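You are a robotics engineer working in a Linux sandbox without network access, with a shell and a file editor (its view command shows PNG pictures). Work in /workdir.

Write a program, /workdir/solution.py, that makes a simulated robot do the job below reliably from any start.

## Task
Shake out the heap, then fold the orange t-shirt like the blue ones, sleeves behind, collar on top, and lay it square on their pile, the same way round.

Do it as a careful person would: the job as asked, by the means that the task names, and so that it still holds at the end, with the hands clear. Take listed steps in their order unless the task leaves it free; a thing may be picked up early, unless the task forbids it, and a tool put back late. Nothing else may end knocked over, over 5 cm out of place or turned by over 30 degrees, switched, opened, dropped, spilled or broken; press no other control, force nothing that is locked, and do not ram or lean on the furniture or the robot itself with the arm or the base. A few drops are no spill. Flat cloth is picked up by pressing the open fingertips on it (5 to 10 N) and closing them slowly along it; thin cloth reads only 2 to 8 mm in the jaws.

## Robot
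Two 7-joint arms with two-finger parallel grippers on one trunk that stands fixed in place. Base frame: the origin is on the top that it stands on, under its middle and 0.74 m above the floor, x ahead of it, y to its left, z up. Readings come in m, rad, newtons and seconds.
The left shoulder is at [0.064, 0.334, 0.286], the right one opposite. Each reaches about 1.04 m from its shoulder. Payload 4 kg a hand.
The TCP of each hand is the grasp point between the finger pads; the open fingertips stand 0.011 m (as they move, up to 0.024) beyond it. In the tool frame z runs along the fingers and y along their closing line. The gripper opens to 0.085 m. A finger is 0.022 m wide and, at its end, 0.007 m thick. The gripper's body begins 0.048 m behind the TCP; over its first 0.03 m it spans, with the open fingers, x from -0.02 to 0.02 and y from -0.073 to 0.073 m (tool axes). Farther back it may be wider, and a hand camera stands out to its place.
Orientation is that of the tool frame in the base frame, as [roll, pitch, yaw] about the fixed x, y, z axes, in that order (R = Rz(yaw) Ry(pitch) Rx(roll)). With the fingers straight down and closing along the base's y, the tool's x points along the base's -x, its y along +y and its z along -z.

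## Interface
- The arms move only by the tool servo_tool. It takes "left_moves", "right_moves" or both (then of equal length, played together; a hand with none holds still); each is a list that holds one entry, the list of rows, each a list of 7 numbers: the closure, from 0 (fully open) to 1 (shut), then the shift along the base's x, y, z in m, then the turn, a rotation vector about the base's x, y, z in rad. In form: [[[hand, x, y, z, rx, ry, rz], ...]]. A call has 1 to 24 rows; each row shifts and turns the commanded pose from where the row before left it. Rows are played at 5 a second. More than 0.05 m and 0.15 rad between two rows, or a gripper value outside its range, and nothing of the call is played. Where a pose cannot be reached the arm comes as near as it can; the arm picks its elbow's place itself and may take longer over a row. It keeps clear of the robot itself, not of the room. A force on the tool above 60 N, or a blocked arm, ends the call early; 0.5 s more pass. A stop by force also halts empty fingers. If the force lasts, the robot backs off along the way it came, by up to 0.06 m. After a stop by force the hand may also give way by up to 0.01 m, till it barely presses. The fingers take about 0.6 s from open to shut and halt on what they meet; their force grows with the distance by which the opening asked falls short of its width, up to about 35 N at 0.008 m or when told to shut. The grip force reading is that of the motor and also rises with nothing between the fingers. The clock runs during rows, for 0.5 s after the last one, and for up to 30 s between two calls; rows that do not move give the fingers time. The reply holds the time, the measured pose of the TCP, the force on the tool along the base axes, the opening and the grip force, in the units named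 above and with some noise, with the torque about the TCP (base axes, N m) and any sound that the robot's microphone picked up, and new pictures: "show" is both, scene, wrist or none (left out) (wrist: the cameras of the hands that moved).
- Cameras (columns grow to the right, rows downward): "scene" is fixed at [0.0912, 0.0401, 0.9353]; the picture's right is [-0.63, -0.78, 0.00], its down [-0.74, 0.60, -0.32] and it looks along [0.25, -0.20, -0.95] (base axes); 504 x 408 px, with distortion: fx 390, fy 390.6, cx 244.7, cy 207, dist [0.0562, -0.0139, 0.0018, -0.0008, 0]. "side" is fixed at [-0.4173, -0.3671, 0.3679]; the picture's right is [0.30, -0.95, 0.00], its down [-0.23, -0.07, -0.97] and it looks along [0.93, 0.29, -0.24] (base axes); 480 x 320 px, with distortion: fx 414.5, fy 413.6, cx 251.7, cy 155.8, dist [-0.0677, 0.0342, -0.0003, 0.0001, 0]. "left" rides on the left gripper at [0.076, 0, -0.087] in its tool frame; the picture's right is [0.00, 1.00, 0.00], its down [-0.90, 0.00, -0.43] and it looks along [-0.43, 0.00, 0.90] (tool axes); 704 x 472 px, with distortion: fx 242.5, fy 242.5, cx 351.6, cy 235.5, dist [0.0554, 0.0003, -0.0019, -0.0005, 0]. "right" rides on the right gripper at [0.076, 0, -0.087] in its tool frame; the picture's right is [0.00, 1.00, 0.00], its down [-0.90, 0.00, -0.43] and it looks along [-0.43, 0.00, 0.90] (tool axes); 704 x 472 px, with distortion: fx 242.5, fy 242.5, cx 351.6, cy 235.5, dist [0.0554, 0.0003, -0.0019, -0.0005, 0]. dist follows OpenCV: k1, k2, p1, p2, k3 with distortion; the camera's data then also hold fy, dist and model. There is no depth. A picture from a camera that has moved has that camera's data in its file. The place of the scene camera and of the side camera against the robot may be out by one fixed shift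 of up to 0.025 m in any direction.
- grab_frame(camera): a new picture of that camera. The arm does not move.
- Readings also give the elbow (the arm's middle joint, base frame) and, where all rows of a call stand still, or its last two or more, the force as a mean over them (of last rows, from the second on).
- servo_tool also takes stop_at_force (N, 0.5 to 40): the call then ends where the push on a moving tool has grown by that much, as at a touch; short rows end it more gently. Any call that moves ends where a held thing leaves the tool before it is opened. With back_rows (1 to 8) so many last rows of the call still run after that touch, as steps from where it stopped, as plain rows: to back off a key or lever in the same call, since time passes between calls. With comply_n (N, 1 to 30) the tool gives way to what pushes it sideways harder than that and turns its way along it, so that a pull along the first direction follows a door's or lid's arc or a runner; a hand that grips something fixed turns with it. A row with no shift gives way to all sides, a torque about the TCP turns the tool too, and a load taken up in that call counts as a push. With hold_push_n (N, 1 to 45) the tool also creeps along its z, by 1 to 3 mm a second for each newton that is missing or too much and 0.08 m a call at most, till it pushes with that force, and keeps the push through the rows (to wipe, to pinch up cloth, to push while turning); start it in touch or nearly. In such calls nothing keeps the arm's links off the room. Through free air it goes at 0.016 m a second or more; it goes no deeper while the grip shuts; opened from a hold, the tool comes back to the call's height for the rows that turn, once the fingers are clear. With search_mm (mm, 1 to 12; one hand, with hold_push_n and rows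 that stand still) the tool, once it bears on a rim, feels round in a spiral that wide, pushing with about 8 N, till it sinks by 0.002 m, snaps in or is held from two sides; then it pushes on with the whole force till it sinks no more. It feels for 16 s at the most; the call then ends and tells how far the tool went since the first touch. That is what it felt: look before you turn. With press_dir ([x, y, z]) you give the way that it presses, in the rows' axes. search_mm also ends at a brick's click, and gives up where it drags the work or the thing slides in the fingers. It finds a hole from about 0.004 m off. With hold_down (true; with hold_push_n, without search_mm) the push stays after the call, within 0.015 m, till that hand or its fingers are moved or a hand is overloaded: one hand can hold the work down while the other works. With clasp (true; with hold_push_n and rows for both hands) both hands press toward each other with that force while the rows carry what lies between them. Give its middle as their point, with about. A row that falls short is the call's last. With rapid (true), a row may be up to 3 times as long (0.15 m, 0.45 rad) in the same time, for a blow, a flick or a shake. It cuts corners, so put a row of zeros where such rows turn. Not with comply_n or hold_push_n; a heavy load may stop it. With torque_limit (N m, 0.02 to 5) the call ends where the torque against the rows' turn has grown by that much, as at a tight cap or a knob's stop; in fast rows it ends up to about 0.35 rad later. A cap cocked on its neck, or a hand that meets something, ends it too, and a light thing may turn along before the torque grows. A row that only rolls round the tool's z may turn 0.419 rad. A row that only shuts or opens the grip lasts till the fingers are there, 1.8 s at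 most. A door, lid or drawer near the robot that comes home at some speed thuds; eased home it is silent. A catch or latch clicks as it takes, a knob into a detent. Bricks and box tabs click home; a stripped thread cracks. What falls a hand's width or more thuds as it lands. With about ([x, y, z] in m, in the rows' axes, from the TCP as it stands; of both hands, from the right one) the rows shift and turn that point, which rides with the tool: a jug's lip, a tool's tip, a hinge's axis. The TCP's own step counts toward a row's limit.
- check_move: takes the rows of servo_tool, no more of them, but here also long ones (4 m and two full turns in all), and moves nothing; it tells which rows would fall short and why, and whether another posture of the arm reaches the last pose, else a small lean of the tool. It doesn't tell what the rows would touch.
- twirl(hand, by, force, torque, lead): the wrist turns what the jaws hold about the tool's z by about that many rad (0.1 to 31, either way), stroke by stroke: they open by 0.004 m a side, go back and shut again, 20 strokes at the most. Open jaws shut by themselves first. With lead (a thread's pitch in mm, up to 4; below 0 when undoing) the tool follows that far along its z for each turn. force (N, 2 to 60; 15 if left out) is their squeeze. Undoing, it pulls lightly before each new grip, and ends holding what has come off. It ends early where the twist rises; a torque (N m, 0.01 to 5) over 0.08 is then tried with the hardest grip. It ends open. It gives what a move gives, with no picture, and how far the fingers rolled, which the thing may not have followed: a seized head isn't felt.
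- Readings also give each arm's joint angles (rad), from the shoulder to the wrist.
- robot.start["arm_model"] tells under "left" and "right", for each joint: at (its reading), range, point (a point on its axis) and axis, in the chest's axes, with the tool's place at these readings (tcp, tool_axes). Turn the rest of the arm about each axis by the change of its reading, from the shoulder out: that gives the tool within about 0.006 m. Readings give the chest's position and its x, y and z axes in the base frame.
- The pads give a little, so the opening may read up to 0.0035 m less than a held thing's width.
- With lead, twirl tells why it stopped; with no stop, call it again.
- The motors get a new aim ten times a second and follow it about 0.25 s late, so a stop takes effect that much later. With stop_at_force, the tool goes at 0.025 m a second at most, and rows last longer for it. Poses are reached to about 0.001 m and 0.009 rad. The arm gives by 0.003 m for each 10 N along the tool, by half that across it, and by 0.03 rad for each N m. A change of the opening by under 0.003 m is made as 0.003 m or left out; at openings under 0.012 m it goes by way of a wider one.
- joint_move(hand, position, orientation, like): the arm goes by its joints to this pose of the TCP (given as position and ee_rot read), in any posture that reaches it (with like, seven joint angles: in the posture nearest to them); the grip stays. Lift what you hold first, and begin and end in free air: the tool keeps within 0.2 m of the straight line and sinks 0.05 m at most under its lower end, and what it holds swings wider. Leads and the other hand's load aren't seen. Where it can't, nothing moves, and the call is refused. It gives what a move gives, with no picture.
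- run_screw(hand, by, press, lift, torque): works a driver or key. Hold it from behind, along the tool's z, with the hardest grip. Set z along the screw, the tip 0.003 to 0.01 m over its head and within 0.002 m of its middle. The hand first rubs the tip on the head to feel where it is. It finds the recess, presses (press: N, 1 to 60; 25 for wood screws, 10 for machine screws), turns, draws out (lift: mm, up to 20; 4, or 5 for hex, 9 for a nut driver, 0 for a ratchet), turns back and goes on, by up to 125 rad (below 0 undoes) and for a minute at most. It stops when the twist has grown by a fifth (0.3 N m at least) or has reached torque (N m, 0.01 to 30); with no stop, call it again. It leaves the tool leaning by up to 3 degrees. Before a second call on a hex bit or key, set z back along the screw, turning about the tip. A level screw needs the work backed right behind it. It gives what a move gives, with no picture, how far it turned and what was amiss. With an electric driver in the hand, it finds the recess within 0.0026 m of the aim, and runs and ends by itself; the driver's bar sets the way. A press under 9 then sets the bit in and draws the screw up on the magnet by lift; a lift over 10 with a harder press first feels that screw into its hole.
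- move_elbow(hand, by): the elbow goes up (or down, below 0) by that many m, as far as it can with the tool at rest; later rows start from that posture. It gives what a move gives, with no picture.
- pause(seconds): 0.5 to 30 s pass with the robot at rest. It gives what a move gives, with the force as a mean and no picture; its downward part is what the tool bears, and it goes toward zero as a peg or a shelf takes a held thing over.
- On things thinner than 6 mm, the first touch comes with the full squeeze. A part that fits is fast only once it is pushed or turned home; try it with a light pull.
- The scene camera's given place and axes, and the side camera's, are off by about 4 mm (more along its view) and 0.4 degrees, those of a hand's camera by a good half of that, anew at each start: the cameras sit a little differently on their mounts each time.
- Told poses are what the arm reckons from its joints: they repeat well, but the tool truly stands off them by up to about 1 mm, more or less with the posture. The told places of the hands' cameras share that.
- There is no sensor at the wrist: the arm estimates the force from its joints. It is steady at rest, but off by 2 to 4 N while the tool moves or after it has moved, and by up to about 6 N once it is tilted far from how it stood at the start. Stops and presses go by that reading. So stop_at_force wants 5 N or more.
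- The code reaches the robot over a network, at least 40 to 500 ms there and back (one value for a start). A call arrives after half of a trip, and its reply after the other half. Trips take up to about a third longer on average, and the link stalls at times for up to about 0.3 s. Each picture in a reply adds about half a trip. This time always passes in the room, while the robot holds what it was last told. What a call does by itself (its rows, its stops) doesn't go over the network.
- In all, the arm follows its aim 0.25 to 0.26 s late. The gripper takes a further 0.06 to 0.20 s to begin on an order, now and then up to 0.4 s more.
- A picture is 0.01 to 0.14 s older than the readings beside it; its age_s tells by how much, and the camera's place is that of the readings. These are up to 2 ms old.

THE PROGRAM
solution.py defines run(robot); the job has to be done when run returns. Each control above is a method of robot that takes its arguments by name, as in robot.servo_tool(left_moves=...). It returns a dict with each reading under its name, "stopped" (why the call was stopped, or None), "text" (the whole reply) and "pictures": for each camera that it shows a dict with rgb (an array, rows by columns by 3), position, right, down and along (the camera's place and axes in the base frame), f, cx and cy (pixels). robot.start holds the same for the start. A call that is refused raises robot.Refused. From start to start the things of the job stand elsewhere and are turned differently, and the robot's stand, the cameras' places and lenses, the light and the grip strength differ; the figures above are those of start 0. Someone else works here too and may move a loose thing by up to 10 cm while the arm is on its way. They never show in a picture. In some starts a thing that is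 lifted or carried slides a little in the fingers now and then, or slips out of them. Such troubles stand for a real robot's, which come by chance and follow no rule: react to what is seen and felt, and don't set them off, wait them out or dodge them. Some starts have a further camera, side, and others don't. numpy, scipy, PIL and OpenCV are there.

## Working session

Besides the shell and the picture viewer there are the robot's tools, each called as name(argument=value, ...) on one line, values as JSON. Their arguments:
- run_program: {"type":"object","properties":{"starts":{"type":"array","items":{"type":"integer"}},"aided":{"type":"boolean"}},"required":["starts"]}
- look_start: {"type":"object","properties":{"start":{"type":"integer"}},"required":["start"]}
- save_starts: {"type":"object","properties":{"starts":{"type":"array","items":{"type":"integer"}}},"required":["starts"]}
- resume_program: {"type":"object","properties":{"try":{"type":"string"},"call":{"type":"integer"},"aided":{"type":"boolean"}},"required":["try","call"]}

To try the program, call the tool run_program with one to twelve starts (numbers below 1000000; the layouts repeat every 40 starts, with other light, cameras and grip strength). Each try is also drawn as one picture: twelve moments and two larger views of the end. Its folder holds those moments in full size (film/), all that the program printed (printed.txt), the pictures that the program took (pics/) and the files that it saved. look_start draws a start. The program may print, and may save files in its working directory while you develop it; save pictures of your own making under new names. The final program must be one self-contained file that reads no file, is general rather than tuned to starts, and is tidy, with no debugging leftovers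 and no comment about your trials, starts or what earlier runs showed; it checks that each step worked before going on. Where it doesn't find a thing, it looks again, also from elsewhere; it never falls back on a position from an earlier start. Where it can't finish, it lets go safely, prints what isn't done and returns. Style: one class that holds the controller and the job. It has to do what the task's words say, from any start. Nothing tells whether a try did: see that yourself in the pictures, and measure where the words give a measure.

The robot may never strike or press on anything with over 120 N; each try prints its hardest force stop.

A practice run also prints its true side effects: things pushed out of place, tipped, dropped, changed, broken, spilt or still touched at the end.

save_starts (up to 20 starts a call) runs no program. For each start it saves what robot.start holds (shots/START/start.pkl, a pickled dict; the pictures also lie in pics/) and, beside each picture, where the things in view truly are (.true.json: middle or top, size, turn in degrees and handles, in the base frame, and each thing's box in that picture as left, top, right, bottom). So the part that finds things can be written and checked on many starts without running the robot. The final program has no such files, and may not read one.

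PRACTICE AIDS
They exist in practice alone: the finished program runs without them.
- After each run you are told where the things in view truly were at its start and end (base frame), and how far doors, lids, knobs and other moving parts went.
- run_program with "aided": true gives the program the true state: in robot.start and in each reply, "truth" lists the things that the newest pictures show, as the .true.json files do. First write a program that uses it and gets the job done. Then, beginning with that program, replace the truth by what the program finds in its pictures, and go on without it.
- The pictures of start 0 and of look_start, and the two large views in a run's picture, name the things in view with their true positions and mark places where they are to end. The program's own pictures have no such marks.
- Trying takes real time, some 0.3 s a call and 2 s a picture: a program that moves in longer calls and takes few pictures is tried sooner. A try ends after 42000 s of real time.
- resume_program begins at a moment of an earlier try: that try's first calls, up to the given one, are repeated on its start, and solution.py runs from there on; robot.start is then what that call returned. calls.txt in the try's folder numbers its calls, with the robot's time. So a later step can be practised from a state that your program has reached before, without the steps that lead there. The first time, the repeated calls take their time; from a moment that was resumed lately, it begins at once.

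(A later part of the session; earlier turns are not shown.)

```bash
cd /workdir; cat dev/p/3_*.py dev/p/4_*.py
```

```text
    # Seeing

    def view(self, camera, height=None):
        """Take a picture, redraw it from above and sort its colours."""
        picture = self.robot.grab_frame(camera=camera)["pictures"][camera]
        eye = np.array(picture["position"], float)
        level = self.ground(GRID) + 0.005 if height is None else np.full(GRID.shape[:2], height)
        rays = np.dstack([GRID, level]) - eye
        x, y, depth = (rays @ np.array(picture[axis]) for axis in ("right", "down", "along"))
        x, y = x / np.maximum(depth, 0.01), y / np.maximum(depth, 0.01)
        k1, k2, p1, p2, k3 = picture.get("dist", np.zeros(5))
        r2 = np.minimum(x * x + y * y, 4)
        scale = 1 + r2 * (k1 + r2 * (k2 + r2 * k3))
        column = (x * scale + 2 * p1 * x * y + p2 * (r2 + 2 * x * x)) * picture["f"] + picture["cx"]
        row = ((y * scale + 2 * p2 * x * y + p1 * (r2 + 2 * y * y))
               * picture.get("fy", picture["f"]) + picture["cy"])
        rows, columns = picture["rgb"].shape[:2]
        seen = (r2 < 4) & (column > 2) & (column < columns - 3) & (row > 2) & (row < rows - 3)
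        seen &= ~self.hidden(camera, eye, rays[::4, ::4])
        if height is None:
            for z in (PILE_HEIGHT / 2, PILE_HEIGHT):
                passes = eye[XY] + rays[..., XY] * (z - eye[Z]) / rays[..., 2:]
                seen &= (level > z) | (self.pile_distance(passes) > -0.003)
        rgb = cv2.remap(picture["rgb"], column.astype(np.float32), row.astype(np.float32),
                        cv2.INTER_LINEAR)

        shade = np.log(cv2.GaussianBlur(rgb, (3, 3), 0) + 8.0)
        colour = np.dstack([shade[..., 0] - shade[..., 1], shade[..., 2] - shade[..., 1],
                            shade[..., 1]])
        green = seen & (colour[..., 0] < -0.06) & (colour[..., 1] < 0.02) & (shade[..., 1] > 4)
        if green.sum() < 500:
            green = np.ones_like(seen)
        tint = self.tint.setdefault(camera, np.median(colour[green][:, :2], 0))
        red, blue, light = np.moveaxis(colour - [*tint, np.median(colour[green][:, 2])], -1, 0)
        warmth = red - blue
        seen &= ~grown(despeckled((light < -0.6) & (abs(warmth) < 0.3), 0.004), 0.004)
        return View(rgb, warmth, seen, table=seen & (abs(red) < 0.11) & (abs(blue) < 0.11),
                    orange=seen & (warmth > 0.42), blue=seen & (warmth < -0.2),
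                    white=seen & (abs(warmth) <= 0.42) & (red > 0.08) & (light > 0.2))

    def hidden(self, camera, eye, rays):
        """The cells that the robot hides from a camera."""
        balls = [STAND]
        for hand in HANDS:
            arm = np.c_[self.limbs(hand, self.at[hand]), ARM_RADII]
            balls.append(arm[len(HAND_BALLS):] if hand == camera else arm)
        balls = np.concatenate(balls)
        offsets = balls[:, :3] - eye
        along = unit(rays) @ offsets.T
        blocked = (along > 0) & ((offsets ** 2).sum(1) - along ** 2 < balls[:, 3] ** 2)
        return np.kron(blocked.any(-1), np.ones((4, 4), bool))

    def hold_camera_over(self, centre, points=None, height=0.55):
        """Bring a hand's camera over a place and park the other hand. Returns the hand."""
        choices = []
        for hand, turn, tilt, drop in itertools.product(
                HANDS, np.arange(-1.5, 1.6, 0.5), (0, 0.2), (0, 0.05, 0.1, 0.15)):
            yaw = heading(centre - SHOULDER[hand][XY]) + turn
            ahead = towards(yaw)
            goal = pose(centre + ahead * ((height - drop) * np.tan(0.13 - tilt) - 0.076 + 0.087 * tilt),
                        height - drop - 0.087 - 0.076 * tilt, yaw, -ahead * tilt)
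            depth = 0 if points is None else np.ptp(points @ ahead)
            cost = (self.strain(hand, goal[None])[0] + 12 * drop + 3 * tilt + 8 * depth
                    + 0.3 * abs(turn) + self.tangle_with_parked(hand, goal))
            choices.append((cost, hand, goal))
        _, hand, goal = min(choices, key=lambda choice: choice[0])
        self.travel({hand: goal, OTHER[hand]: self.parked(OTHER[hand])})
        for each in HANDS:
            self.square_arm(each)
        self.play({hand: [self.at[hand]]})
        return hand

    def tangle_with_parked(self, hand, goal):
        poses = {hand: goal, OTHER[hand]: self.parked(OTHER[hand])}
        return self.crowding(poses["left"][None], poses["right"][None])[0, 0]

    def survey(self):
        """Find the table top, the heap and the pile."""
        for hand in HANDS:
            self.square_arm(hand)
        for reach, spread in ((0.38, 0.28), (0.3, 0.2), (0.42, 0.4)):
            self.travel({hand: pose((reach, spread * SIDE[hand]), 0.44) for hand in HANDS})
            self.play({"left": [self.at["left"]]})
            views = [self.view(hand, 0.0) for hand in HANDS]
            self.travel({hand: self.parked(hand) for hand in HANDS})
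            views.append(self.view("scene", 0.0))
            parts = [largest(despeckled(view.table, 0.012)) for view in views]
            top = hull(np.any(parts, 0) | (norm(GRID, axis=-1) < 0.06))
            heap, pile = (max((largest(despeckled(getattr(view, colour) & top, 0.006))
                               for view in views), key=area) for colour in ("orange", "blue"))
            if area(heap) > 0.003 and area(pile) > 0.003:
                self.edge_distance = CELL * (ndimage.distance_transform_edt(top)
                                             - ndimage.distance_transform_edt(~top))
                self.ease = {hand: self.ease_map(hand) for hand in HANDS}
                self.centre = GRID[heap].mean(0)
                if self.find_pile(GRID[pile].mean(0)):
                    return
        raise Setback("the heap or the pile is not to be seen")

    def find_pile(self, near):
        """Measure the pile from straight above, unless a part of it is covered.

        Its print lies at the end of the fold, opposite the collar.
        """
        for _ in range(3):
            view = self.view(self.hold_camera_over(near, height=0.48), PILE_HEIGHT - 0.006)
            blue = self.blue_mask(view)
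            if area(blue) < 0.003:
                continue
            centre, sides, angle = cv2.minAreaRect(GRID[blue].astype(np.float32))
            centre, offset = np.array(centre), norm(centre - near)
            near = centre
            star = largest(despeckled(view.white & hull(blue), 0.004))
            if offset < 0.04:
                if not (star.any() and 0.175 < min(sides) < 0.21 < max(sides) < 0.26):
                    return False
                collar = towards(np.radians(angle + 90 * (sides[1] > sides[0])))
                collar *= np.sign(collar @ (centre - GRID[star].mean(0)))
                self.pile = Pile(centre, collar, np.sort(sides))
                self.places.clear()
                return True
        return False

    def pile_distance(self, points):
        """How far points lie outside the pile; negative on it."""
        if self.pile is None:
            return np.ones(points.shape[:-1])
        beyond = abs(local(self.pile.centre, self.pile.collar, points)) - self.pile.size / 2
        return norm(np.maximum(beyond, 0), axis=-1) + np.minimum(beyond.max(-1), 0)

    def ground(self, points):
        return PILE_HEIGHT * (self.pile_distance(points) < 0)

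    def shirt_mask(self, view):
        """The shirt, and its print if that shows."""
        orange = despeckled(view.orange & (self.edge_distance > -0.004), 0.002)
        labels, count = ndimage.label(despeckled(view.white & hull(largest(orange)), 0.002))
        star = np.zeros_like(orange)
        for label in range(1, count + 1):
            patch = labels == label
            rim = grown(patch, 0.008) & ~grown(patch, 0.002)
            if rim.any() and orange[rim].mean() > 0.4 and view.blue[rim].mean() < 0.08:
                star |= patch
        mask = largest(orange | (grown(star, 0.004) & hull(largest(orange))))
        return ndimage.binary_fill_holes(mask), star

    def look(self, expected=None, height=None):
        """Find the shirt, from more than one place if a part of it is out of sight."""
        centre = self.centre if expected is None else expected.mean(0)
        merged = None
        for attempt in range(5):
            view = self.view(self.hold_camera_over(centre, expected), height)
            if not attempt and self.pile_has_moved(view):
                self.find_pile(GRID[self.blue_mask(view)].mean(0))
                view = self.view(self.hold_camera_over(centre, expected), height)
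            if merged is not None:
                fill = view.seen & ~merged.seen
                view = View(np.where(fill[..., None], view.rgb, merged.rgb),
                            *(np.where(fill, new, old) for new, old in zip(view[1:], merged[1:])))
            mask, star = self.shirt_mask(view)
            if area(mask) < 0.004:
                merged, expected = None, None
                centre = np.array([0.28, 0.2 * (attempt % 3 - 1)])
                continue
            unseen = grown(mask, 0.006) & ~view.seen & (UPRIGHT_DISTANCE > 0.09)
            self.centre = GRID[mask].mean(0)
            if merged is not None or (area(unseen) < 2e-4 and norm(self.centre - centre) < 0.1):
                outline = GRID[mask & ~ndimage.binary_erosion(mask)]
                return Cloth(mask, GRID[mask], outline, star, view)
            if norm(self.centre - centre) < 0.1:
                merged, centre = view, (GRID[unseen].mean(0) + self.centre) / 2
            else:
                centre = self.centre
        raise Setback("the shirt is not to be seen")

    def blue_mask(self, view):
        return largest(despeckled(view.blue & (self.edge_distance > 0), 0.004))

    def pile_has_moved(self, view):
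        distance = self.pile_distance(GRID)
        return area(self.blue_mask(view)) > 0.003 and (
            area(self.blue_mask(view) & (distance > 0.045)) > 0.001
            or area(despeckled(view.table & (distance < -0.025), 0.004)) > 0.001)

    def still_there(self, cloth, hand, point):
        """Whether a hovering hand sees the shirt where it lay before."""
        view = self.view(hand)
        inside = ~grown(~cloth.mask, 0.02) & (norm(GRID - point, axis=-1) < 0.2)
        return area(despeckled(inside & (view.table | view.blue), 0.004)) < 0.0005

    # Recognising how the shirt lies

    @staticmethod
    def thumbnail(mask, spot, ahead):
        """A coarse picture of a mask around a cell, with a direction upward."""
        axes = 4 * np.array([-left_of(ahead), ahead])[:, ::-1].T
        warp = np.c_[axes, np.array(spot)[::-1] - axes @ [39.5, 39.5]]
        flags = cv2.INTER_LINEAR | cv2.WARP_INVERSE_MAP
        soft = cv2.blur(mask.astype(np.float32), (5, 5))
        return cv2.warpAffine(soft, warp, (80, 80), flags=flags).ravel()

    def folded_shapes(self):
        """The outlines of the shirt folded once, along any line, and where that line is."""
        pictures, layouts = [], []
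        for normal in towards(np.radians(np.arange(0, 360, 5))):
            extent = (OUTLINE @ normal).max()
            for flap in np.arange(0, extent - normal @ (0, LENGTH / 2), 0.015):
                origin = normal * (extent - flap)
                outline = local(origin, normal, OUTLINE) / CELL
                picture = np.zeros((280, 480), np.uint8)
                for mirror in (1, -1):
                    cells = outline * (-1, mirror) + (240, 280)
                    cv2.fillPoly(picture, [np.int32(cells * 16)], 1, shift=4)
                moments = cv2.moments(picture)
                row, column = np.array([moments["m01"], moments["m10"]]) / moments["m00"]
                pictures.append(self.thumbnail(picture, (row, column), np.array([1.0, 0.0])))
                layouts.append((origin, normal, np.array([240 - column, row - 280]) * CELL))
        return np.array(pictures), layouts

    def recognise(self, cloth, drag):
        """Match the shirt, just laid down along a direction, to one folded once.

        Its corners and its cuffs, left before right as seen from above, are None where one
        is covered, and so is the face that is up where the flap may cover the print.
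        """
        pictures, layouts = self.shapes
        centre = cloth.points.mean(0)
        aheads = towards(heading(drag) + np.radians(np.arange(-20, 21, 2.5)))
        seen = np.array([self.thumbnail(cloth.mask, (centre - GRID[0, 0]) / CELL, ahead)
                         for ahead in aheads])
        common = pictures @ seen.T
        match = common / ((pictures ** 2).sum(1)[:, None] + (seen ** 2).sum(1) - common)
        starred = area(cloth.star) > 0.0003
        if starred:
            stars = np.array([self.folded(layout, STAR) for layout in layouts])
            found = local(centre, aheads, GRID[cloth.star].mean(0))
            match -= np.maximum(cdist(stars, found) - 0.045, 0)
        index, turn = np.unravel_index(match.argmax(), match.shape)
        origin, normal, _ = layout = layouts[index]

        def at(point):
            return place(centre, aheads[turn], self.folded(layout, point))

        def covered(point):
            twin = point - 2 * ((point - origin) @ normal) * normal
            return cv2.pointPolygonTest(OUTLINE.astype(np.float32), tuple(twin), True)

        def landmarks(points, least, most):
            found = []
            for point in points:
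                inside = point + 0.06 * unit(np.array([0, 0.23]) - point)
                tip = self.tip_near(cloth, at(point), unit(at(point) - at(inside)))
                if tip is None or covered(point) > 0.028:
                    return None
                found.append(tip)
            return found if least < norm(found[0] - found[1]) < most else None

        face_up = None if covered(STAR) > 0 else False
        if starred or self.print_peeps_out(cloth):
            face_up = bool((STAR - origin) @ normal < 0.02)
        return Shape(match[index, turn], face_up,
                     landmarks(CORNERS, 0.19, 0.345), landmarks(CUFFS, 0.15, 0.5))

    def print_peeps_out(self, cloth):
        inside = ~grown(~cloth.mask, 0.008) & (self.edge_distance > 0.02) & ~cloth.view.table
        warmth = cloth.view.warmth[inside & cloth.view.seen]
        return np.sum(warmth < 0.55 * np.median(warmth)) >= 6

    @staticmethod
    def folded(layout, points):
        """Where points of the flat shirt come to lie, from the middle of the folded one."""
        origin, normal, middle = layout
        points = local(origin, normal, points)
        points[..., 1] = -abs(points[..., 1])
        return points - middle

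    @staticmethod
    def tip_near(cloth, point, outward):
        """The point of the outline that sticks out farthest near a place, if it is a tip."""
        near = cloth.outline[norm(cloth.outline - point, axis=1) < 0.055]
        if not len(near):
            return None
        tip = near[np.argmax(near @ outward)]
        sharp = area(norm(cloth.points - tip, axis=1) < 0.03) < 0.46 * np.pi * 0.03 ** 2
        return tip if sharp else None

    def fit_flat(self, cloth, collar):
        """Bend the outline of the flat shirt onto the one seen.

        Returns the middle of the hem, the direction to the collar and the share of
        the outline, sleeves aside, that is where it should be.
        """
        samples = RIM[(RIM[:, 1] < 0.22) | (abs(RIM[:, 0]) < 0.115)]

        def basis(points):
            x, y = points[:, 0], points[:, 1] - LENGTH / 2
            return np.c_[np.ones_like(x), x, y, 5 * x * y, 5 * y * y]

        start = place(cloth.points.mean(0), collar, samples - (0, 0.21))
        rigid = np.linalg.lstsq(basis(samples), start, rcond=None)[0]
        terms, stiffness = rigid, np.diag([0, 0.02, 0.02, 0.05, 0.05])
        for reach in np.geomspace(0.04, 0.008, 40):
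            guess = basis(samples) @ terms
            distances = cdist(guess, cloth.outline)
            nearest, miss = cloth.outline[distances.argmin(1)], distances.min(1)
            visible = (lookup(self.edge_distance, guess) > 0.004) & lookup(cloth.view.seen, guess)
            weighted = basis(samples).T * visible / (1 + (miss / reach) ** 4)
            prior = terms * [[1], [1], [1], [0], [0]]
            terms = np.linalg.solve(weighted @ basis(samples) + stiffness,
                                    weighted @ nearest + stiffness @ prior)
        hem, waist, neck = basis(np.array([(0, 0), (0, 0.13), (0, LENGTH)])) @ terms
        ahead = unit(neck - waist)
        sizes = norm(terms[1:3], axis=1)
        share = np.mean(miss[visible] < 0.012) * (0.9 < sizes.min() and sizes.max() < 1.1)
        return Flat(neck + ahead * ((hem - neck) @ ahead), ahead, share)

    @staticmethod
    def fit_strip(cloth, flat):
        """The axes of the shirt with its sides folded in, and the share of it that is even."""
        x, y = local(flat.hem, flat.ahead, cloth.points).T
        rows = np.linspace(y.min() + 0.04, y.max() - 0.07, 14)
        edges = np.array([np.percentile(x[abs(y - row) < 0.004], (0, 100)) for row in rows])
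        slope, offset = np.polyfit(rows, edges.mean(1), 1)
        hem = np.percentile(y, 2) - 0.004
        even = abs(np.ptp(edges, axis=1) - 2 * FOLD_LINE - 0.006) < 0.028
        return Flat(place(flat.hem, flat.ahead, (offset + slope * hem, hem)),
                    unit(place(0, flat.ahead, (slope, 1))),
                    even.mean() * (abs(y.max() - hem - LENGTH) < 0.04))

    # Planning

    def footing(self, points):
        """A penalty for fingertips at the table's edge, at the pile's edge or by the stand."""
        from_pile = self.pile_distance(points)
        return (excess(0.008 - lookup(self.edge_distance, points), 0.005)
                + excess(np.minimum(0.02 - from_pile, from_pile + 0.018), 0.002)
                + excess(0.07 - lookup(UPRIGHT_DISTANCE, points), 0.005))

    def clutter(self, points):
        """A penalty for cloth that would not lie on free table, a slight one if only just."""
        gaps = np.array([lookup(self.edge_distance, points), points[..., 0] + 0.04,
                         np.maximum(self.pile_distance(points), -0.05),
                         1.5 * (lookup(UPRIGHT_DISTANCE, points) - 0.058)])
        return (excess(0.018 - gaps, 0.012) + excess(0.11 - gaps, 0.09)).sum(0)

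    @staticmethod
    def sweep(spot, grasps):
        """From the point of a pinch to the middle of the open jaws."""
        across = left_of(towards(grasps[..., YAW]))
        outward = np.sign(across @ towards(spot.out))[..., None] * across
        return outward * spot.at_edge * spot.gap / 2

    def grasps(self, hand, spot):
        """Poses in which a hand can end a pinch, the best few either way round, and costs."""
        turn, tilt, shift, flip = np.array(list(itertools.product(
            np.linspace(-1, 1, 7) * (0.39 if spot.at_edge else 0.9), np.linspace(-0.48, 0.48, 9),
            np.arange(0, spot.leeway + 0.001, 0.013), (0, np.pi)))).T
        arm = heading(spot.point - SHOULDER[hand][XY])
        yaw = arm + wrap(spot.out + spot.at_edge * np.pi / 2 + turn + flip - arm)
        points = spot.point - shift[:, None] * towards(spot.out)
        lean = towards(yaw) * tilt[:, None]
        z = self.ground(points) + 0.0255 * np.cos(tilt) + 0.008 * abs(tilt) - 0.0012 * spot.at_edge
        poses = moved(np.zeros((len(yaw), 7)), points + 0.022 * lean, z, yaw, lean)
        middle, jaw = points + self.sweep(spot, poses), left_of(towards(yaw)) * spot.gap / 2
        costs = (self.strain(hand, poses) + 12 * tilt ** 2 + (shift / 0.012) ** 2
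                 + (15 if spot.at_edge else 3) * turn ** 2
                 + self.footing(middle + jaw) + self.footing(middle - jaw)
                 + 200 * (self.ground(middle + jaw) != self.ground(middle - jaw)))
        best = [np.argsort(np.where(flip == way, costs, np.inf))[:16] for way in (0, np.pi)]
        return [(poses[chosen], costs[chosen]) for chosen in best]

    def grasp_choices(self, spots):
        """The best grasps of the hands on their spots, for each way round of the hands."""
        options = [self.grasps(hand, spots[hand]) if hand in spots
                   else [(self.parked(hand)[None], np.zeros(1))] for hand in HANDS]
        for (left, left_costs), (right, right_costs) in itertools.product(*options):
            costs = left_costs[:, None] + right_costs + self.crowding(left, right)
            first, second = np.unravel_index(costs.argmin(), costs.shape)
            yield costs.min(), {"left": left[first], "right": right[second]}

    def plan(self, spots, choices, ways):
        """Choose hands and grasps for spots, and the best of some choices of what follows.

        `choices(hands)` lists costs and choices; `ways(spots, grasps, choice)` gives the
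        hands' ways for one of them.
        """
        options = []
        for hands in itertools.permutations(HANDS, len(spots)):
            taken = dict(zip(hands, spots))
            options += [(cost + extra, taken, grasps, choice)
                        for cost, grasps in self.grasp_choices(taken)
                        for extra, choice in choices(hands)]
        best = Plan(IMPOSSIBLE, None, None, None)
        for cost, taken, grasps, choice in sorted(options, key=lambda option: option[0])[:40]:
            if cost < best.cost - 0.5:
                cost += self.route(ways(taken, grasps, choice), grasps)[0]
                if cost < best.cost:
                    best = Plan(cost, taken, grasps, choice)
        return best

    def rate_lays(self, hold, hands):
        """Lays all over the table with rough costs: of the room, of later pinches, of the lay."""
        ends = GRID[::8, ::8][(self.edge_distance[::8, ::8] > 0.02) & (GRID[::8, ::8, 0] > 0.04)]
        index, angle, sides = (part.ravel() for part in np.meshgrid(
            np.arange(len(ends)), np.radians(np.arange(0, 360, 7.5)), np.arange(len(hold.sides))))
        side, room = np.array(hold.sides, float)[sides].T
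        end, drag = ends[index], towards(angle)

        def at(x, y):
            return place(end, drag, np.c_[x * side, np.full(len(side), y)])

        def reach(level, places):
            cost = sum(lookup(self.ease[hand][level], places[hand]) for hand in places)
            if level == 0:
                cost += sum(np.minimum(self.footing(point), 30) for point in places.values())
            return cost + (tangle(places["left"], places["right"]) if len(places) == 2 else 0)

        clutter = self.clutter(GRID)
        for half, front, rear, weight in hold.boxes:
            for x, y in itertools.product(np.linspace(-half, half, int(half / 0.025) + 2),
                                          np.linspace(front, rear, int((front - rear) / 0.05) + 2)):
                room += weight * lookup(clutter, at(x, y))
            keep = room < room.min() + 60
            end, drag, side, room = end[keep], drag[keep], side[keep], room[keep]
        later = sum(np.min([reach(0, dict(zip(order, (at(*pair.first), at(*pair.second)))))
                            for order in ORDERS[:2 - pair.handed]], 0) for pair in hold.pairs)
        effort = sum(reach(level, {hand: at(x * hold.span, -back)
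                                   for hand, x in zip(hands, (-0.5, 0.5))}) / 2
                     for level, back in ((2, hold.drop + 0.02), (1, hold.drop / 2), (0, 0)))
        return Lay(end, drag, side), room, later, effort

    def later_cost(self, hold, lay):
        """The cost of the pinches that follow a lay, if the shirt lands a little askew."""
        total = 0
        for drag in towards(heading(lay.drag) + np.array([-0.06, 0.06])):
            if hold == BY_THE_HEM:
                flat = Flat(lay.end + 0.02 * drag, -drag, 1)
                total += sum(min(50, cost) for cost in self.fold_costs(place(*flat[:2], RIM), flat))
                continue
            for pair in hold.pairs:
                points = np.array(pair[:2])
                outs = [pair.out] * 2 if pair.out else points - points.mean(0)
                points, outs = (place(0, drag, np.multiply(part, (lay.side, 1)))
                                for part in (points, outs))
                spots = [Spot(lay.end + point, heading(out), bool(pair.out), 0.045)
                         for point, out in zip(points, outs)]
                total += min(50, *(cost for order in ORDERS[:2 - pair.handed]
                                   for cost, _ in self.grasp_choices(dict(zip(order, spots)))))
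        return total / 2

    def lay_places(self, hold, hands):
        """The best few lays with their costs, the first hand holding the first point."""
        if (hold, hands) not in self.places:
            lays, room, later, effort = self.rate_lays(hold, hands)

            def unlike(index):
                return (norm(lays.end - lays.end[index], axis=1) + abs(lays.side - lays.side[index])
                        + 0.2 * norm(lays.drag - lays.drag[index], axis=1))

            rough, exact = room + later + effort, np.full(len(room), np.inf)
            for count in range(30):
                best = rough.argmin()
                if rough[best] > exact.min() + 12 - count:
                    break
                exact[best] = room[best] + effort[best] + self.later_cost(
                    hold, Lay(*(part[best] for part in lays)))
                rough[unlike(best) < 0.025 + 0.03 * (exact[best] < rough[best] + 6)] = np.inf
            self.places[hold, hands] = [
                (exact[index] - effort[index], Lay(*(part[index] for part in lays)))
                for index in np.argsort(exact)[:7] if np.isfinite(exact[index])]
        return self.places[hold, hands]

    @staticmethod
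    def hang_poses(spots, grasps, lay, span, splay, path):
        """Poses along a lay, whose path lists the distance back, the height and the pitch.

        The hands turn so that what they hold points outward, and ahead by `splay`; without
        it they turn with the line between them. A wrist near its stop gives up some of that.
        """
        back, z, pitch = np.array(path).T
        give = np.inf if len(spots) == 1 else 0.15 if splay is None else 0.8
        ways = {}
        for hand, x in zip(spots, (-lay.side, lay.side)):
            grasp = grasps[hand]
            points = place(lay.end, lay.drag, np.c_[np.full(len(back), x * span / 2), -back])
            if len(spots) == 2:
                line = SIDE[hand] * (grasp[XY] - grasps[OTHER[hand]][XY])
                turn = bearing(-x * SIDE[hand] * left_of(lay.drag)) - bearing(line)
            else:
                turn = np.diff(heading(np.array([grasp[XY], lay.end]) - SHOULDER[hand][XY]))[0]
            if splay is not None:
                out = heading(lay.drag) - x * (np.pi / 2 - splay)
                turn += np.clip(wrap(out - spots[hand].out - turn), -1.2, 1.2)
            arm = heading(points - SHOULDER[hand][XY])
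            yaw = grasp[YAW] + turn
            yaw += np.clip(np.clip(yaw - arm, 0.35 - YAW_RANGE, YAW_RANGE - 0.35) + arm - yaw,
                           -give, give)
            ways[hand] = moved(np.zeros((len(back), 7)), points, z, yaw, pitch[:, None] * lay.drag)
        return ways

    @staticmethod
    def carry(starts, goals):
        """Ways that lift what the hands hold and turn it about its middle to new poses."""
        shares, rises = np.array([(0, 0.12), (0.1, 0.5), (0.3, 0.85), (0.55, 1), (0.8, 1), (1, 1)]).T
        middles = np.array([np.mean([poses[hand][XY] for hand in goals], 0)
                            for poses in (starts, goals)])
        ways = {}
        for hand, goal in goals.items():
            start = starts[hand]
            arms = SIDE[hand] * (np.array([start[XY], goal[XY]]) - middles)
            arms = (np.interp(shares, (0, 1), norm(arms, axis=1))[:, None]
                    * towards(np.interp(shares, (0, 1), bearing(arms))))
            ways[hand] = moved(start + shares[:, None] * (goal - start),
                               middles[0] + shares[:, None] * (middles[1] - middles[0])
                               + SIDE[hand] * arms, start[Z] + rises * (goal[Z] - start[Z]))
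        return ways
```

```bash
cd /workdir; cat dev/p/5_*.py dev/p/6_*.py
```

```text
    # Handling the cloth

    def approach(self, goals):
        """Bring hands over their goals, squaring the arms while the hands are still apart."""
        poses = {hand: self.parked(hand) for hand in HANDS}
        for hand, goal in goals.items():
            aside = (0, 0.05 * SIDE[hand] * (len(goals) - 1))
            poses[hand] = moved(goal, goal[XY] + aside, 0.19)
        self.travel(poses, fixed_end=False)
        for hand in goals:
            self.square_arm(hand)
        self.move({hand: [moved(goal, z=goal[Z] + 0.1)] for hand, goal in goals.items()})

    def touch_down(self, goals):
        """Lower open hands to their goals, or till they bear on something."""
        goals = dict(goals)
        while goals and self.play({hand: [goal] for hand, goal in goals.items()},
                                  step=0.02, stop_at_force=12):
            del goals[max(goals, key=lambda hand: self.reading[hand + "_force"][2])]

    def pinch(self, cloth, plan):
        """Press the open fingertips on the cloth and close them along it."""
        if plan.spots is None:
            raise Setback("the shirt lies out of reach")
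        spots, grasps = dict(plan.spots), dict(plan.grasps)
        for attempt in range(3):
            starts = {}
            for hand, spot in spots.items():
                grasp = grasps[hand]
                rise = (fingertip(spot.gap) + 0.002 - 0.0255) * np.cos(norm(grasp[LEAN]))
                starts[hand] = moved(grasp, grasp[XY] + self.sweep(spot, grasp), grasp[Z] + rise,
                                     gap=spot.gap)
            if attempt == 0:
                self.approach(starts)
                if not all(self.still_there(cloth, hand, spots[hand].point) for hand in spots):
                    if area(self.look(cloth.outline).mask ^ cloth.mask) > 0.25 * area(cloth.mask):
                        raise Setback("the shirt has been moved")
                    self.approach(starts)
                self.last = None
            self.move({hand: [moved(start, z=start[Z] + 0.045)] for hand, start in starts.items()})
            self.touch_down(starts)
            self.move({hand: self.closing(starts[hand], grasps[hand], self.at[hand][Z])
                       for hand in spots})
            spots = {hand: spot._replace(gap=spot.gap + 0.012)
                     for hand, spot in spots.items() if not self.holds(hand)}
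            if not spots:
                return
            self.move({hand: [moved(self.at[hand], z=self.at[hand][Z] + rise, gap=spot.gap)
                              for rise in (0.01, 0.02, 0.045)] for hand, spot in spots.items()})
            for hand, spot in spots.items():
                grasps[hand] = moved(grasps[hand], grasps[hand][XY] - 0.01 * towards(spot.out))
        raise Setback("the fingers found no cloth")

    @staticmethod
    def closing(start, grasp, z):
        """The way of a pinch. The hand rises as the closing fingers grow longer.

        It sways a little, because rows that only work the grip last much longer.
        """
        shares = np.array([0.2, 0.4, 0.6, 0.8, 1, 1, 1])
        way = start + shares[:, None] * (grasp - start)
        way[:5, XY] += 0.0008 * np.outer((-1, 1, -1, 1, -1), towards(grasp[YAW]))
        return moved(way, z=z + np.sqrt(shares) * (grasp[Z] - start[Z]))

    def release(self, aways, gap=0.036, loosen=0.0):
        """Open hands a little and draw them off the cloth, each by its own way.

        As they rise they close in by `loosen`, in case the hem lies taut round a finger of each.
        """
        steps = ((0.1, 0, 0.0015, 1 / 3), (0.2, 0, 0.003, 2 / 3), (0.3, 0, 0.0045, 1),
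                 (0.5, 0, 0.01, 1), (0.75, 0, 0.017, 1), (1, 0.3, 0.035, 1), (1, 1, 0.06, 1),
                 (1, 1, 0.1, 1))
        middle = np.mean([self.at[hand][XY] for hand in aways], 0)
        ways = {}
        for hand, away in aways.items():
            here = self.at[hand]
            inward = loosen * unit(middle - here[XY])
            ways[hand] = [moved(here, here[XY] + off * away + closer * inward, here[Z] + rise,
                                gap=opening * gap) for off, closer, rise, opening in steps]
        self.play(self.route(ways)[1])

    def smooth_out(self, hands, stroke):
        """Open hands and stroke out the creases that they have pinched."""
        steps = ((0, 0.001, 0.011), (0.02, 0.002, 0.022), (0.04, 0.002, 0.022), (0.33, 0.002, 0.022),
                 (0.66, 0.002, 0.022), (1, 0.004, 0.022), (1.2, 0.02, 0.03), (1.3, 0.06, 0.04),
                 (1.3, 0.1, 0.04))
        self.play(self.route({
            hand: [moved(self.at[hand], self.at[hand][XY] + share * stroke, self.at[hand][Z] + rise,
                         gap=gap) for share, rise, gap in steps] for hand in hands})[1])

    def follow(self, ways, step=0.047):
        """Take what the hands hold along their ways, and over the pile where they cross it."""
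        ways = subdivided(self.at, self.route(ways)[1], step, 0.14)
        for way in ways.values():
            floor = np.interp(self.pile_distance(way[:, XY]), (0.03, 0.065), (PILE_HEIGHT + 0.032, 0))
            way[:, Z] = np.maximum(way[:, Z], floor)
        self.move(ways)

    def stretch(self, limit):
        """Part the hands till the cloth between them is just taut. Returns their distance."""
        while True:
            line = self.at["left"][XY] - self.at["right"][XY]
            forces = np.subtract(self.reading["right_force"], self.reading["left_force"])
            slack = 3.5 - forces[XY] @ unit(line) / 2
            widen = min(0.012 if slack > 0 else slack / 600, limit - norm(line))
            if abs(widen) > 0.003:
                self.move({hand: [moved(here, here[XY] + SIDE[hand] * unit(line) * widen / 2)]
                           for hand, here in self.at.items()})
            if widen < 0.012:
                return norm(self.at["left"][XY] - self.at["right"][XY])

    def shake(self, hands):
        z = self.at[hands[0]][Z]
        top = np.clip(0.5, z, z + 0.05)
        self.move({hand: [moved(self.at[hand], z=height)
                          for height in (top, top - 0.11, top, top - 0.11, z)] for hand in hands},
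                  step=0.13)

    @staticmethod
    def drag_path(drop):
        return [(drop + 0.02, drop + 0.08, 0), (drop - 0.08, drop - 0.03, 0),
                (drop / 2 - 0.02, drop / 2 + 0.015, 0.1), (0.04, 0.06, 0.3), (0, 0.032, 0.3)]

    def plan_lay(self, hold, spots):
        def ways(spots, grasps, lay):
            down = self.hang_poses(spots, grasps, lay, hold.span, hold.splay,
                                   self.drag_path(hold.drop))
            up = self.carry(grasps, {hand: way[0] for hand, way in down.items()})
            return {hand: np.vstack([up[hand][1::2], down[hand][1:]]) for hand in spots}

        def choices(hands):
            return [(cost + 6 * sum(laid.lay is lay for laid in self.lays), lay)
                    for cost, lay in self.lay_places(hold, hands)]

        return self.plan(spots, choices, ways)

    def lay(self, cloth, hold, plan):
        """Pick the shirt up, shake it out and drag it down. Returns it as it then lies."""
        self.lays.append(Laid(hold, plan.choice))
        self.pinch(cloth, plan)
        hands, lay, path = list(plan.spots), plan.choice, self.drag_path(hold.drop)
        span = min(norm(self.at[hands[0]][XY] - self.at[hands[-1]][XY]), hold.span)
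        hung = self.hang_poses(plan.spots, plan.grasps, lay, span, hold.splay, path)
        self.follow(self.carry(self.at, {hand: way[0] for hand, way in hung.items()}))
        self.raise_elbows()
        if hold != BY_THE_SHOULDERS:
            if len(hands) == 2:
                span = self.stretch(hold.span)
            self.shake(hands)
        down = self.hang_poses(plan.spots, plan.grasps, lay, span, hold.splay, path[1:])
        inward = {hand: 0.005 * unit(lay.end - way[-1, XY]) for hand, way in down.items()}
        for hand in hands:
            down[hand][-1, XY] += inward[hand]
        self.follow(down)
        self.release({hand: 0.014 * lay.drag + 1.5 * inward[hand] for hand in hands},
                     loosen=0.02 * (span > 0.2))
        self.last = self.lays[-1]
        return self.look(place(lay.end, lay.drag, [
            (x, y) for x in (-hold.span / 2, hold.span / 2) for y in (0.02, -hold.drop)]))

    def let_go(self, lay_out=True):
        """Bring down whatever the hands still hold, and open them."""
        hands = [hand for hand in HANDS if self.holds(hand)]
        empty = [hand for hand in HANDS if hand not in hands]
        if empty:
            self.play({hand: [moved(self.at[hand], z=self.at[hand][Z] + rise, gap=0.05)
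                              for rise in (0.01, 0.02, 0.05)] for hand in empty})
        if hands:
            if lay_out and len(hands) == 1 and self.at[hands[0]][Z] > 0.09:
                self.attempt(self.drag_down, hands[0])
            places = np.array([self.at[hand][XY] for hand in hands])
            z = 0.04 + PILE_HEIGHT * (self.pile_distance(places).min() < 0.04)
            self.play(self.route({hand: [moved(self.at[hand], z=z, lean=(0, 0))]
                                  for hand in hands})[1])
            self.release(dict.fromkeys(hands, np.zeros(2)), gap=0.06)

    def drag_down(self, hand):
        """Lay the shirt that hangs from one hand out on free table."""
        self.travel({OTHER[hand]: self.parked(OTHER[hand])})
        lay = self.lay_places(BY_ONE_TIP, (hand,))[0][1]
        way = self.hang_poses({hand: None}, self.at, lay, 0, None,
                              self.drag_path(BY_ONE_TIP.drop))[hand]
        self.follow({hand: np.vstack([self.carry(self.at, {hand: way[0]})[hand], way[1:]])})
        self.centre = lay.end - 0.2 * lay.drag

    # Spreading the shirt

    @staticmethod
    def tip(cloth, point, inset=0.018, gap=0.05):
        near = cloth.points[norm(cloth.points - point, axis=1) < 0.06]
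        out = unit(point - near.mean(0))
        return Spot(point - inset * out, heading(out), False, gap)

    def tips(self, cloth, origin):
        """The points of the shirt that stick out, those farthest from an origin first."""
        points = cloth.outline[cv2.convexHull(cloth.outline.astype(np.float32),
                                              returnPoints=False)[:, 0]]
        found = []
        for point in points[np.argsort(-norm(points - origin, axis=1))]:
            if all(norm(point - other) > 0.05 for other in found):
                found.append(point)
        return found

    @staticmethod
    def flap(cloth, held):
        """What sticks out most from the side of a shirt that hung from a point, if anything."""
        body = despeckled(cloth.mask, 0.034)
        depth = norm(cloth.points - held, axis=1)
        lengths = (CELL * ndimage.distance_transform_edt(~body)[cloth.mask]
                   * (depth > 0.13) * (depth < depth.max() - 0.07))
        return cloth.points[lengths.argmax()] if body.any() and lengths.max() > 0.006 else None

    def hem_spots(self, cloth, corners):
        along = unit(corners[1] - corners[0])
        out = left_of(along) * np.sign(left_of(along) @ (corners[0] - cloth.points.mean(0)))
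        spots = []
        for corner, inward in zip(corners, (along, -along)):
            points = local(corner + 0.024 * inward, out, cloth.points)
            edge = points[(abs(points[:, 0]) < 0.008) & (abs(points[:, 1]) < 0.06), 1]
            depth = 0.026 - (edge.max() if len(edge) else 0)
            spots.append(Spot(corner + 0.024 * inward - depth * out, heading(out), True, 0.036))
        return spots

    def lays_since(self, holds):
        """The holds used since the last of some kinds."""
        return list(itertools.takewhile(lambda hold: hold not in holds,
                                        (laid.hold for laid in reversed(self.lays))))

    def offers(self, cloth):
        """The ways to take the shirt next, each with a cost for the work that then remains.

        What hangs lowest from any point is a corner or a cuff, and what hangs lowest from
        that lies diagonally opposite. Held by these ends, the shirt opens but for one fold.
        Only the collar and the hem lead to each other; a sleeve between them is the way out.
        """
        hold, lay = self.last or (None, None)
        held = cloth.points.mean(0) if lay is None else lay.end + 0.3 * bool(hold.span) * lay.drag
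        tips = self.tips(cloth, held)[:5]
        for tip in tips:
            shorter = norm(tips[0] - held) - norm(tip - held)
            yield 200 + 300 * shorter, BY_ONE_TIP, [self.tip(cloth, tip, 0.016)]
        if lay is None:
            return
        if hold == BY_ONE_TIP and cdist(cloth.outline, cloth.outline).max() < 0.43:
            flap = self.flap(cloth, held)
            if flap is not None:
                yield 180, BY_A_FLAP, [self.tip(cloth, flap, 0.016)]

        first = self.tips(cloth, tips[0])[0]
        ends = first, self.tips(cloth, first)[0]
        used = self.lays_since(ROPES)
        shape = self.recognise(cloth, lay.drag) if hold.span else None
        doubt = 300 * max(0.9 - shape.match, 0) if shape else 0
        tries = len(self.lays_since([BY_THE_ENDS]))
        if norm(ends[0] - ends[1]) > 0.44 - 0.008 * max(tries - 4, 0) * (shape is None):
            yield (100 + 50 * used.count(BY_THE_ENDS) + doubt, BY_THE_ENDS,
                   [self.tip(cloth, end) for end in ends])
        if shape is None or shape.match < 0.7:
            return

        face_up = shape.face_up
        if face_up is None:
            face_up = hold == BY_THE_SLEEVES and lay.side < 0
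        order = slice(None, None, -1 if face_up else 1)
        if shape.cuffs:
            yield (45 + 40 * used.count(BY_THE_SLEEVES) + doubt, BY_THE_SLEEVES,
                   [self.tip(cloth, cuff, 0.022, 0.06) for cuff in shape.cuffs[order]])
        if shape.corners:
            clean = area(cloth.mask) > (0.098 if hold == BY_THE_ENDS else 0.088)
            cost = 25 * used.count(BY_THE_HEM) + 70 * (not clean) + doubt
            spots = self.hem_spots(cloth, shape.corners[order])
            yield cost, BY_THE_HEM, spots
            yield cost + 30 + 30 * used.count(TO_CHANGE_HANDS), TO_CHANGE_HANDS, spots

    def choose_lay(self, cloth):
        """The cheapest offer and its plan. Setbacks blur the costs, so as not to recur."""
        offers = [(cost + self.random.uniform(0, 10 * self.setbacks), hold, spots)
                  for cost, hold, spots in self.offers(cloth)]
        least, best = np.inf, None
        for cost, hold, spots in sorted(offers, key=lambda offer: offer[0]):
            if cost + 5 < least:
                plan = self.plan_lay(hold, spots)
                if plan.spots and cost + plan.cost < least:
                    least, best = cost + plan.cost, (hold, plan)
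        if best is None:
            raise Setback("the shirt lies out of reach")
        return best

    def spread(self):
        """Shake the shirt out and lay it down till it is flat and face down, with room to fold."""
        cloth = self.look()
        while self.reading["t"] < TIME_LIMIT:
            hold, plan = self.choose_lay(cloth)
            cloth = self.lay(cloth, hold, plan)
            if hold == BY_THE_HEM:
                flat = self.fit_flat(cloth, -plan.choice.drag)
                if self.is_flat(cloth, flat) and max(self.fold_costs(cloth.points, flat)) < IMPOSSIBLE:
                    return cloth, flat
        raise Setback("the shirt does not lie flat")

    def is_flat(self, cloth, flat):
        """Whether the shirt lies face down with both sleeves out, judged less strictly in time."""
        leniency = min(self.lays_since(ROPES).count(BY_THE_HEM) - 1, 3)
        x = local(flat.hem, flat.ahead, cloth.points)[:, 0]
        return (area(cloth.star) < 0.0003 and flat.share > 0.92 - 0.03 * leniency
                and min(x.max(), -x.min()) > 0.175 - 0.005 * leniency)

    def fold_costs(self, points, flat):
        """The costs of folding in each side of a flat shirt, and of stacking it."""
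        plans = [self.plan_side(points, flat, side) for side in (1, -1)] + [self.plan_stack(flat)]
        return [plan.cost if plan else IMPOSSIBLE for plan in plans]

    # Folding

    @staticmethod
    def edge_spot(origin, ahead, point, out, gap, leeway=0.0):
        """A spot at an edge, given in axes of its own."""
        return Spot(place(origin, ahead, point), heading(place(0, ahead, out)), True, gap, leeway)

    @staticmethod
    def swing(spots, grasps, targets):
        """Ways that take pinched spots through upright arcs to their targets."""
        shares = np.linspace(0, 1, 9)[1:]
        ways = {}
        for (hand, spot), target in zip(spots.items(), targets):
            grasp, line = grasps[hand], target - spot.point
            ways[hand] = moved(
                np.tile(grasp, (8, 1)),
                grasp[XY] + np.outer(1 - np.cos(np.pi * shares), target - grasp[XY]) / 2,
                grasp[Z] + (0.037 - grasp[Z]) * shares + 0.35 * norm(line) * np.sin(np.pi * shares),
                lean=np.outer(1 - shares, grasp[LEAN]) + 0.3 * np.outer(shares, unit(line)))
        return ways

    def plan_side(self, points, flat, side):
        """How to fold in what lies beyond the fold line on one side; None if nothing does."""
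        x, y = (local(flat.hem, flat.ahead, points) * (side, 1)).T
        beyond = x > FOLD_LINE + 0.022
        rows = []
        if np.sum(beyond & (y < 0.2)) > 10:
            rows.append(max(y[beyond].min(), -0.005) + 0.022)
        if np.sum(beyond & (y >= 0.2)) > 10:
            rows.append(y[np.argmax((x + 0.4 * y) * beyond * (y >= 0.2))] - 0.024)
        if not rows:
            return None
        points = np.array([(x[abs(y - row) < 0.008].max() - 0.026, row) for row in rows])
        points[:, 0] = np.maximum(points[:, 0], FOLD_LINE + 0.005)
        if len(rows) == 2 and rows[1] - rows[0] < 0.13:
            points = points[1:]
        spots = [self.edge_spot(flat.hem, flat.ahead, point * (side, 1), (side, 0), 0.036, 0.026)
                 for point in points]
        points[:, 0] -= np.maximum(2 * (points[:, 0] - FOLD_LINE) + 0.012 * (points[:, 1] < 0.2), 0.04)
        targets = place(flat.hem, flat.ahead, points * (side, 1))
        return self.plan(spots, lambda hands: [(0, targets)], self.swing)

    def fold_sides(self, cloth, flat):
        """Fold both sides in, with their sleeves. Returns the strip that is left, and its axes."""
        middle = place(flat.hem, flat.ahead, list(itertools.product(
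            (-0.06, 0, 0.06), np.linspace(0.025, 0.355, 8))))
        for side in (1, -1) * 3:
            if lookup(cloth.mask, middle).mean() < 0.85:
                raise Setback("the shirt no longer lies flat")
            plan = self.plan_side(cloth.points, flat, side)
            if plan is None:
                continue
            self.pinch(cloth, plan)
            try:
                self.follow(self.swing(plan.spots, self.at, plan.choice))
                self.smooth_out(plan.spots, 0.022 * side * left_of(flat.ahead))
            except Setback:
                self.let_go(lay_out=False)
            cloth = self.look(place(flat.hem, flat.ahead, [(0, 0), (0, LENGTH)]))
        strip = self.fit_strip(cloth, flat)
        if strip.share < 0.9 or area(cloth.star) > 0.001:
            raise Setback("the sides are not folded in evenly")
        return cloth, strip

    # Stacking

    def stack_path(self, row, neck):
        """The path of the shoulders, pinched at a row of the strip, as it is laid on the pile.

        The hem lands where it leaves just enough cloth to reach the far edge and, from
        there, the near one.
        """
        edge = self.pile.size[1] / 2
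        landing, end = neck - 3 * edge - 0.02, edge - (neck - row) + 0.012
        path = [(landing, row + 0.075, 0), (landing, row + 0.045, 0), (-edge - 0.022, row - 0.135, 0),
                (-edge + 0.045, row - 0.17, 0), (end - 0.075, 0.143, -0.1), (end - 0.03, 0.083, -0.2),
                (end, 0.04, -0.3)]
        return np.array(path) + (0, PILE_HEIGHT, 0)

    def lay_on_pile(self):
        return Lay(self.pile.centre, -self.pile.collar, 1)

    def stack_ways(self, spots, grasps, choice):
        """Ways that peel the strip off the table, carry it to the pile and lay it down."""
        path, peel = choice
        span = norm(spots["left"].point - spots["right"].point) + 0.004
        down = self.hang_poses(spots, grasps, self.lay_on_pile(), span, None, path)
        shares, rises = np.array([(0, 0.06), (0.6, 0.55), (1, 1)]).T
        up = {hand: moved(np.tile(grasp, (3, 1)), grasp[XY] + np.outer(shares, peel),
                          grasp[Z] + rises * (path[0, 1] - grasp[Z]))
              for hand, grasp in grasps.items()}
        over = self.carry({hand: up[hand][-1] for hand in HANDS},
                          {hand: down[hand][0] for hand in HANDS})
        return {hand: np.vstack([up[hand], over[hand][2:-1], down[hand]]) for hand in HANDS}

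    def plan_stack(self, strip, column=0.074, row=LENGTH - 0.048, neck=LENGTH):
        spots = [self.edge_spot(strip.hem, strip.ahead, (x, row), (0, 1), 0.054)
                 for x in (-column, column)]
        path = self.stack_path(row, neck)
        choices = [(cost, (path, -peel * strip.ahead)) for cost, peel in ((0, 0.26), (3, 0.18), (7, 0.1))]
        return self.plan(spots, lambda hands: choices, self.stack_ways)

    def stack(self, cloth, strip):
        """Hang the strip from its shoulders and fold it in half as it is laid on the pile."""
        x, y = local(strip.hem, strip.ahead, cloth.points).T
        column = np.clip(abs(np.percentile(x[y > y.max() - 0.09], (1, 99))).mean() - 0.022,
                         0.066, 0.078)
        row = np.mean([y[abs(x - at) < 0.008].max() for at in (-column, column)]) - 0.038
        self.find_pile(self.pile.centre)
        plan = self.plan_stack(strip, column, row, y.max())
        self.pinch(cloth, plan)
        ways, down = self.stack_ways(plan.spots, self.at, plan.choice), plan.choice[0][1:]
        self.follow({hand: way[:-len(down)] for hand, way in ways.items()}, step=0.04)
        self.raise_elbows()
        self.reading = self.robot.pause(seconds=1.0)
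        span = self.stretch(2 * column + 0.004)
        self.follow(self.hang_poses(plan.spots, plan.grasps, self.lay_on_pile(), span, None, down),
                    step=0.033)
        self.smooth_out(HANDS, 0.045 * self.pile.collar)

    def look_at_pile(self):
        corners = np.array([(-0.5, -0.5), (0.5, 0.5)]) * self.pile.size
        return self.look(place(self.pile.centre, self.pile.collar, corners), PILE_HEIGHT + 0.012)

    def is_neat(self, cloth):
        """Whether the shirt covers the pile, print up, with nothing sticking out."""
        points = local(self.pile.centre, self.pile.collar, cloth.points)
        low, high = np.percentile(points, (1, 99), axis=0)
        misses = np.r_[low + self.pile.size / 2, high - self.pile.size / 2]
        beside = self.blue_mask(cloth.view) & ~grown(cloth.mask, 0.03)
        return (abs(misses).max() < 0.02 and abs(high - low - self.pile.size).max() < 0.022
                and (np.maximum(low - points, points - high) < 0.013).all()
                and area(cloth.star) > 0.001 and area(beside) < 0.0005)

    def take_back(self, cloth):
        """Lay the shirt from the pile back on the table by its shoulders."""
        pile = self.pile
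        x, y = local(pile.centre, pile.collar, cloth.points).T
        row = min(y[abs(abs(x) - 0.068) < 0.008].max() - 0.055, 0.052)
        plan = self.plan_lay(BY_THE_SHOULDERS, [
            self.edge_spot(pile.centre, pile.collar, (column, row), (0, 1), 0.042)
            for column in (0.068, -0.068)])
        cloth = self.lay(cloth, BY_THE_SHOULDERS, plan)
        lay, self.last = plan.choice, None
        hem = local(lay.end, lay.drag, cloth.points)[:, 1].min()
        return cloth, Flat(lay.end + hem * lay.drag, lay.drag, 1)

    def do_job(self):
        if self.pile is None:
            self.survey()
        cloth, flat = self.spread()
        for tries_left in (2, 1, 0):
            self.stack(*self.fold_sides(cloth, flat))
            cloth = self.look_at_pile()
            if self.is_neat(cloth):
                return
            if not tries_left or self.reading["t"] > TIME_LIMIT:
                raise Setback("the shirt does not lie square on the pile")
            cloth, flat = self.take_back(cloth)

    def attempt(self, step, *arguments):
        """Take a step. Returns what went wrong, if anything."""
        try:
            step(*arguments)
        except (Setback, self.robot.Refused, ValueError) as setback:
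            return setback
        return None

    def work(self):
        """Do the job, starting over after a setback for as long as there is time."""
        while setback := self.attempt(self.do_job):
            self.attempt(self.let_go)
            self.setbacks += 1
            if self.reading["t"] > TIME_LIMIT or self.setbacks > 20:
                print(f"The shirt is not neatly folded on the pile: {setback}.")
                break
        self.attempt(self.play, {hand: [moved(here, z=max(here[Z], 0.25))]
                                 for hand, here in self.at.items()})


def run(robot):
    ShirtFolder(robot).work()
```

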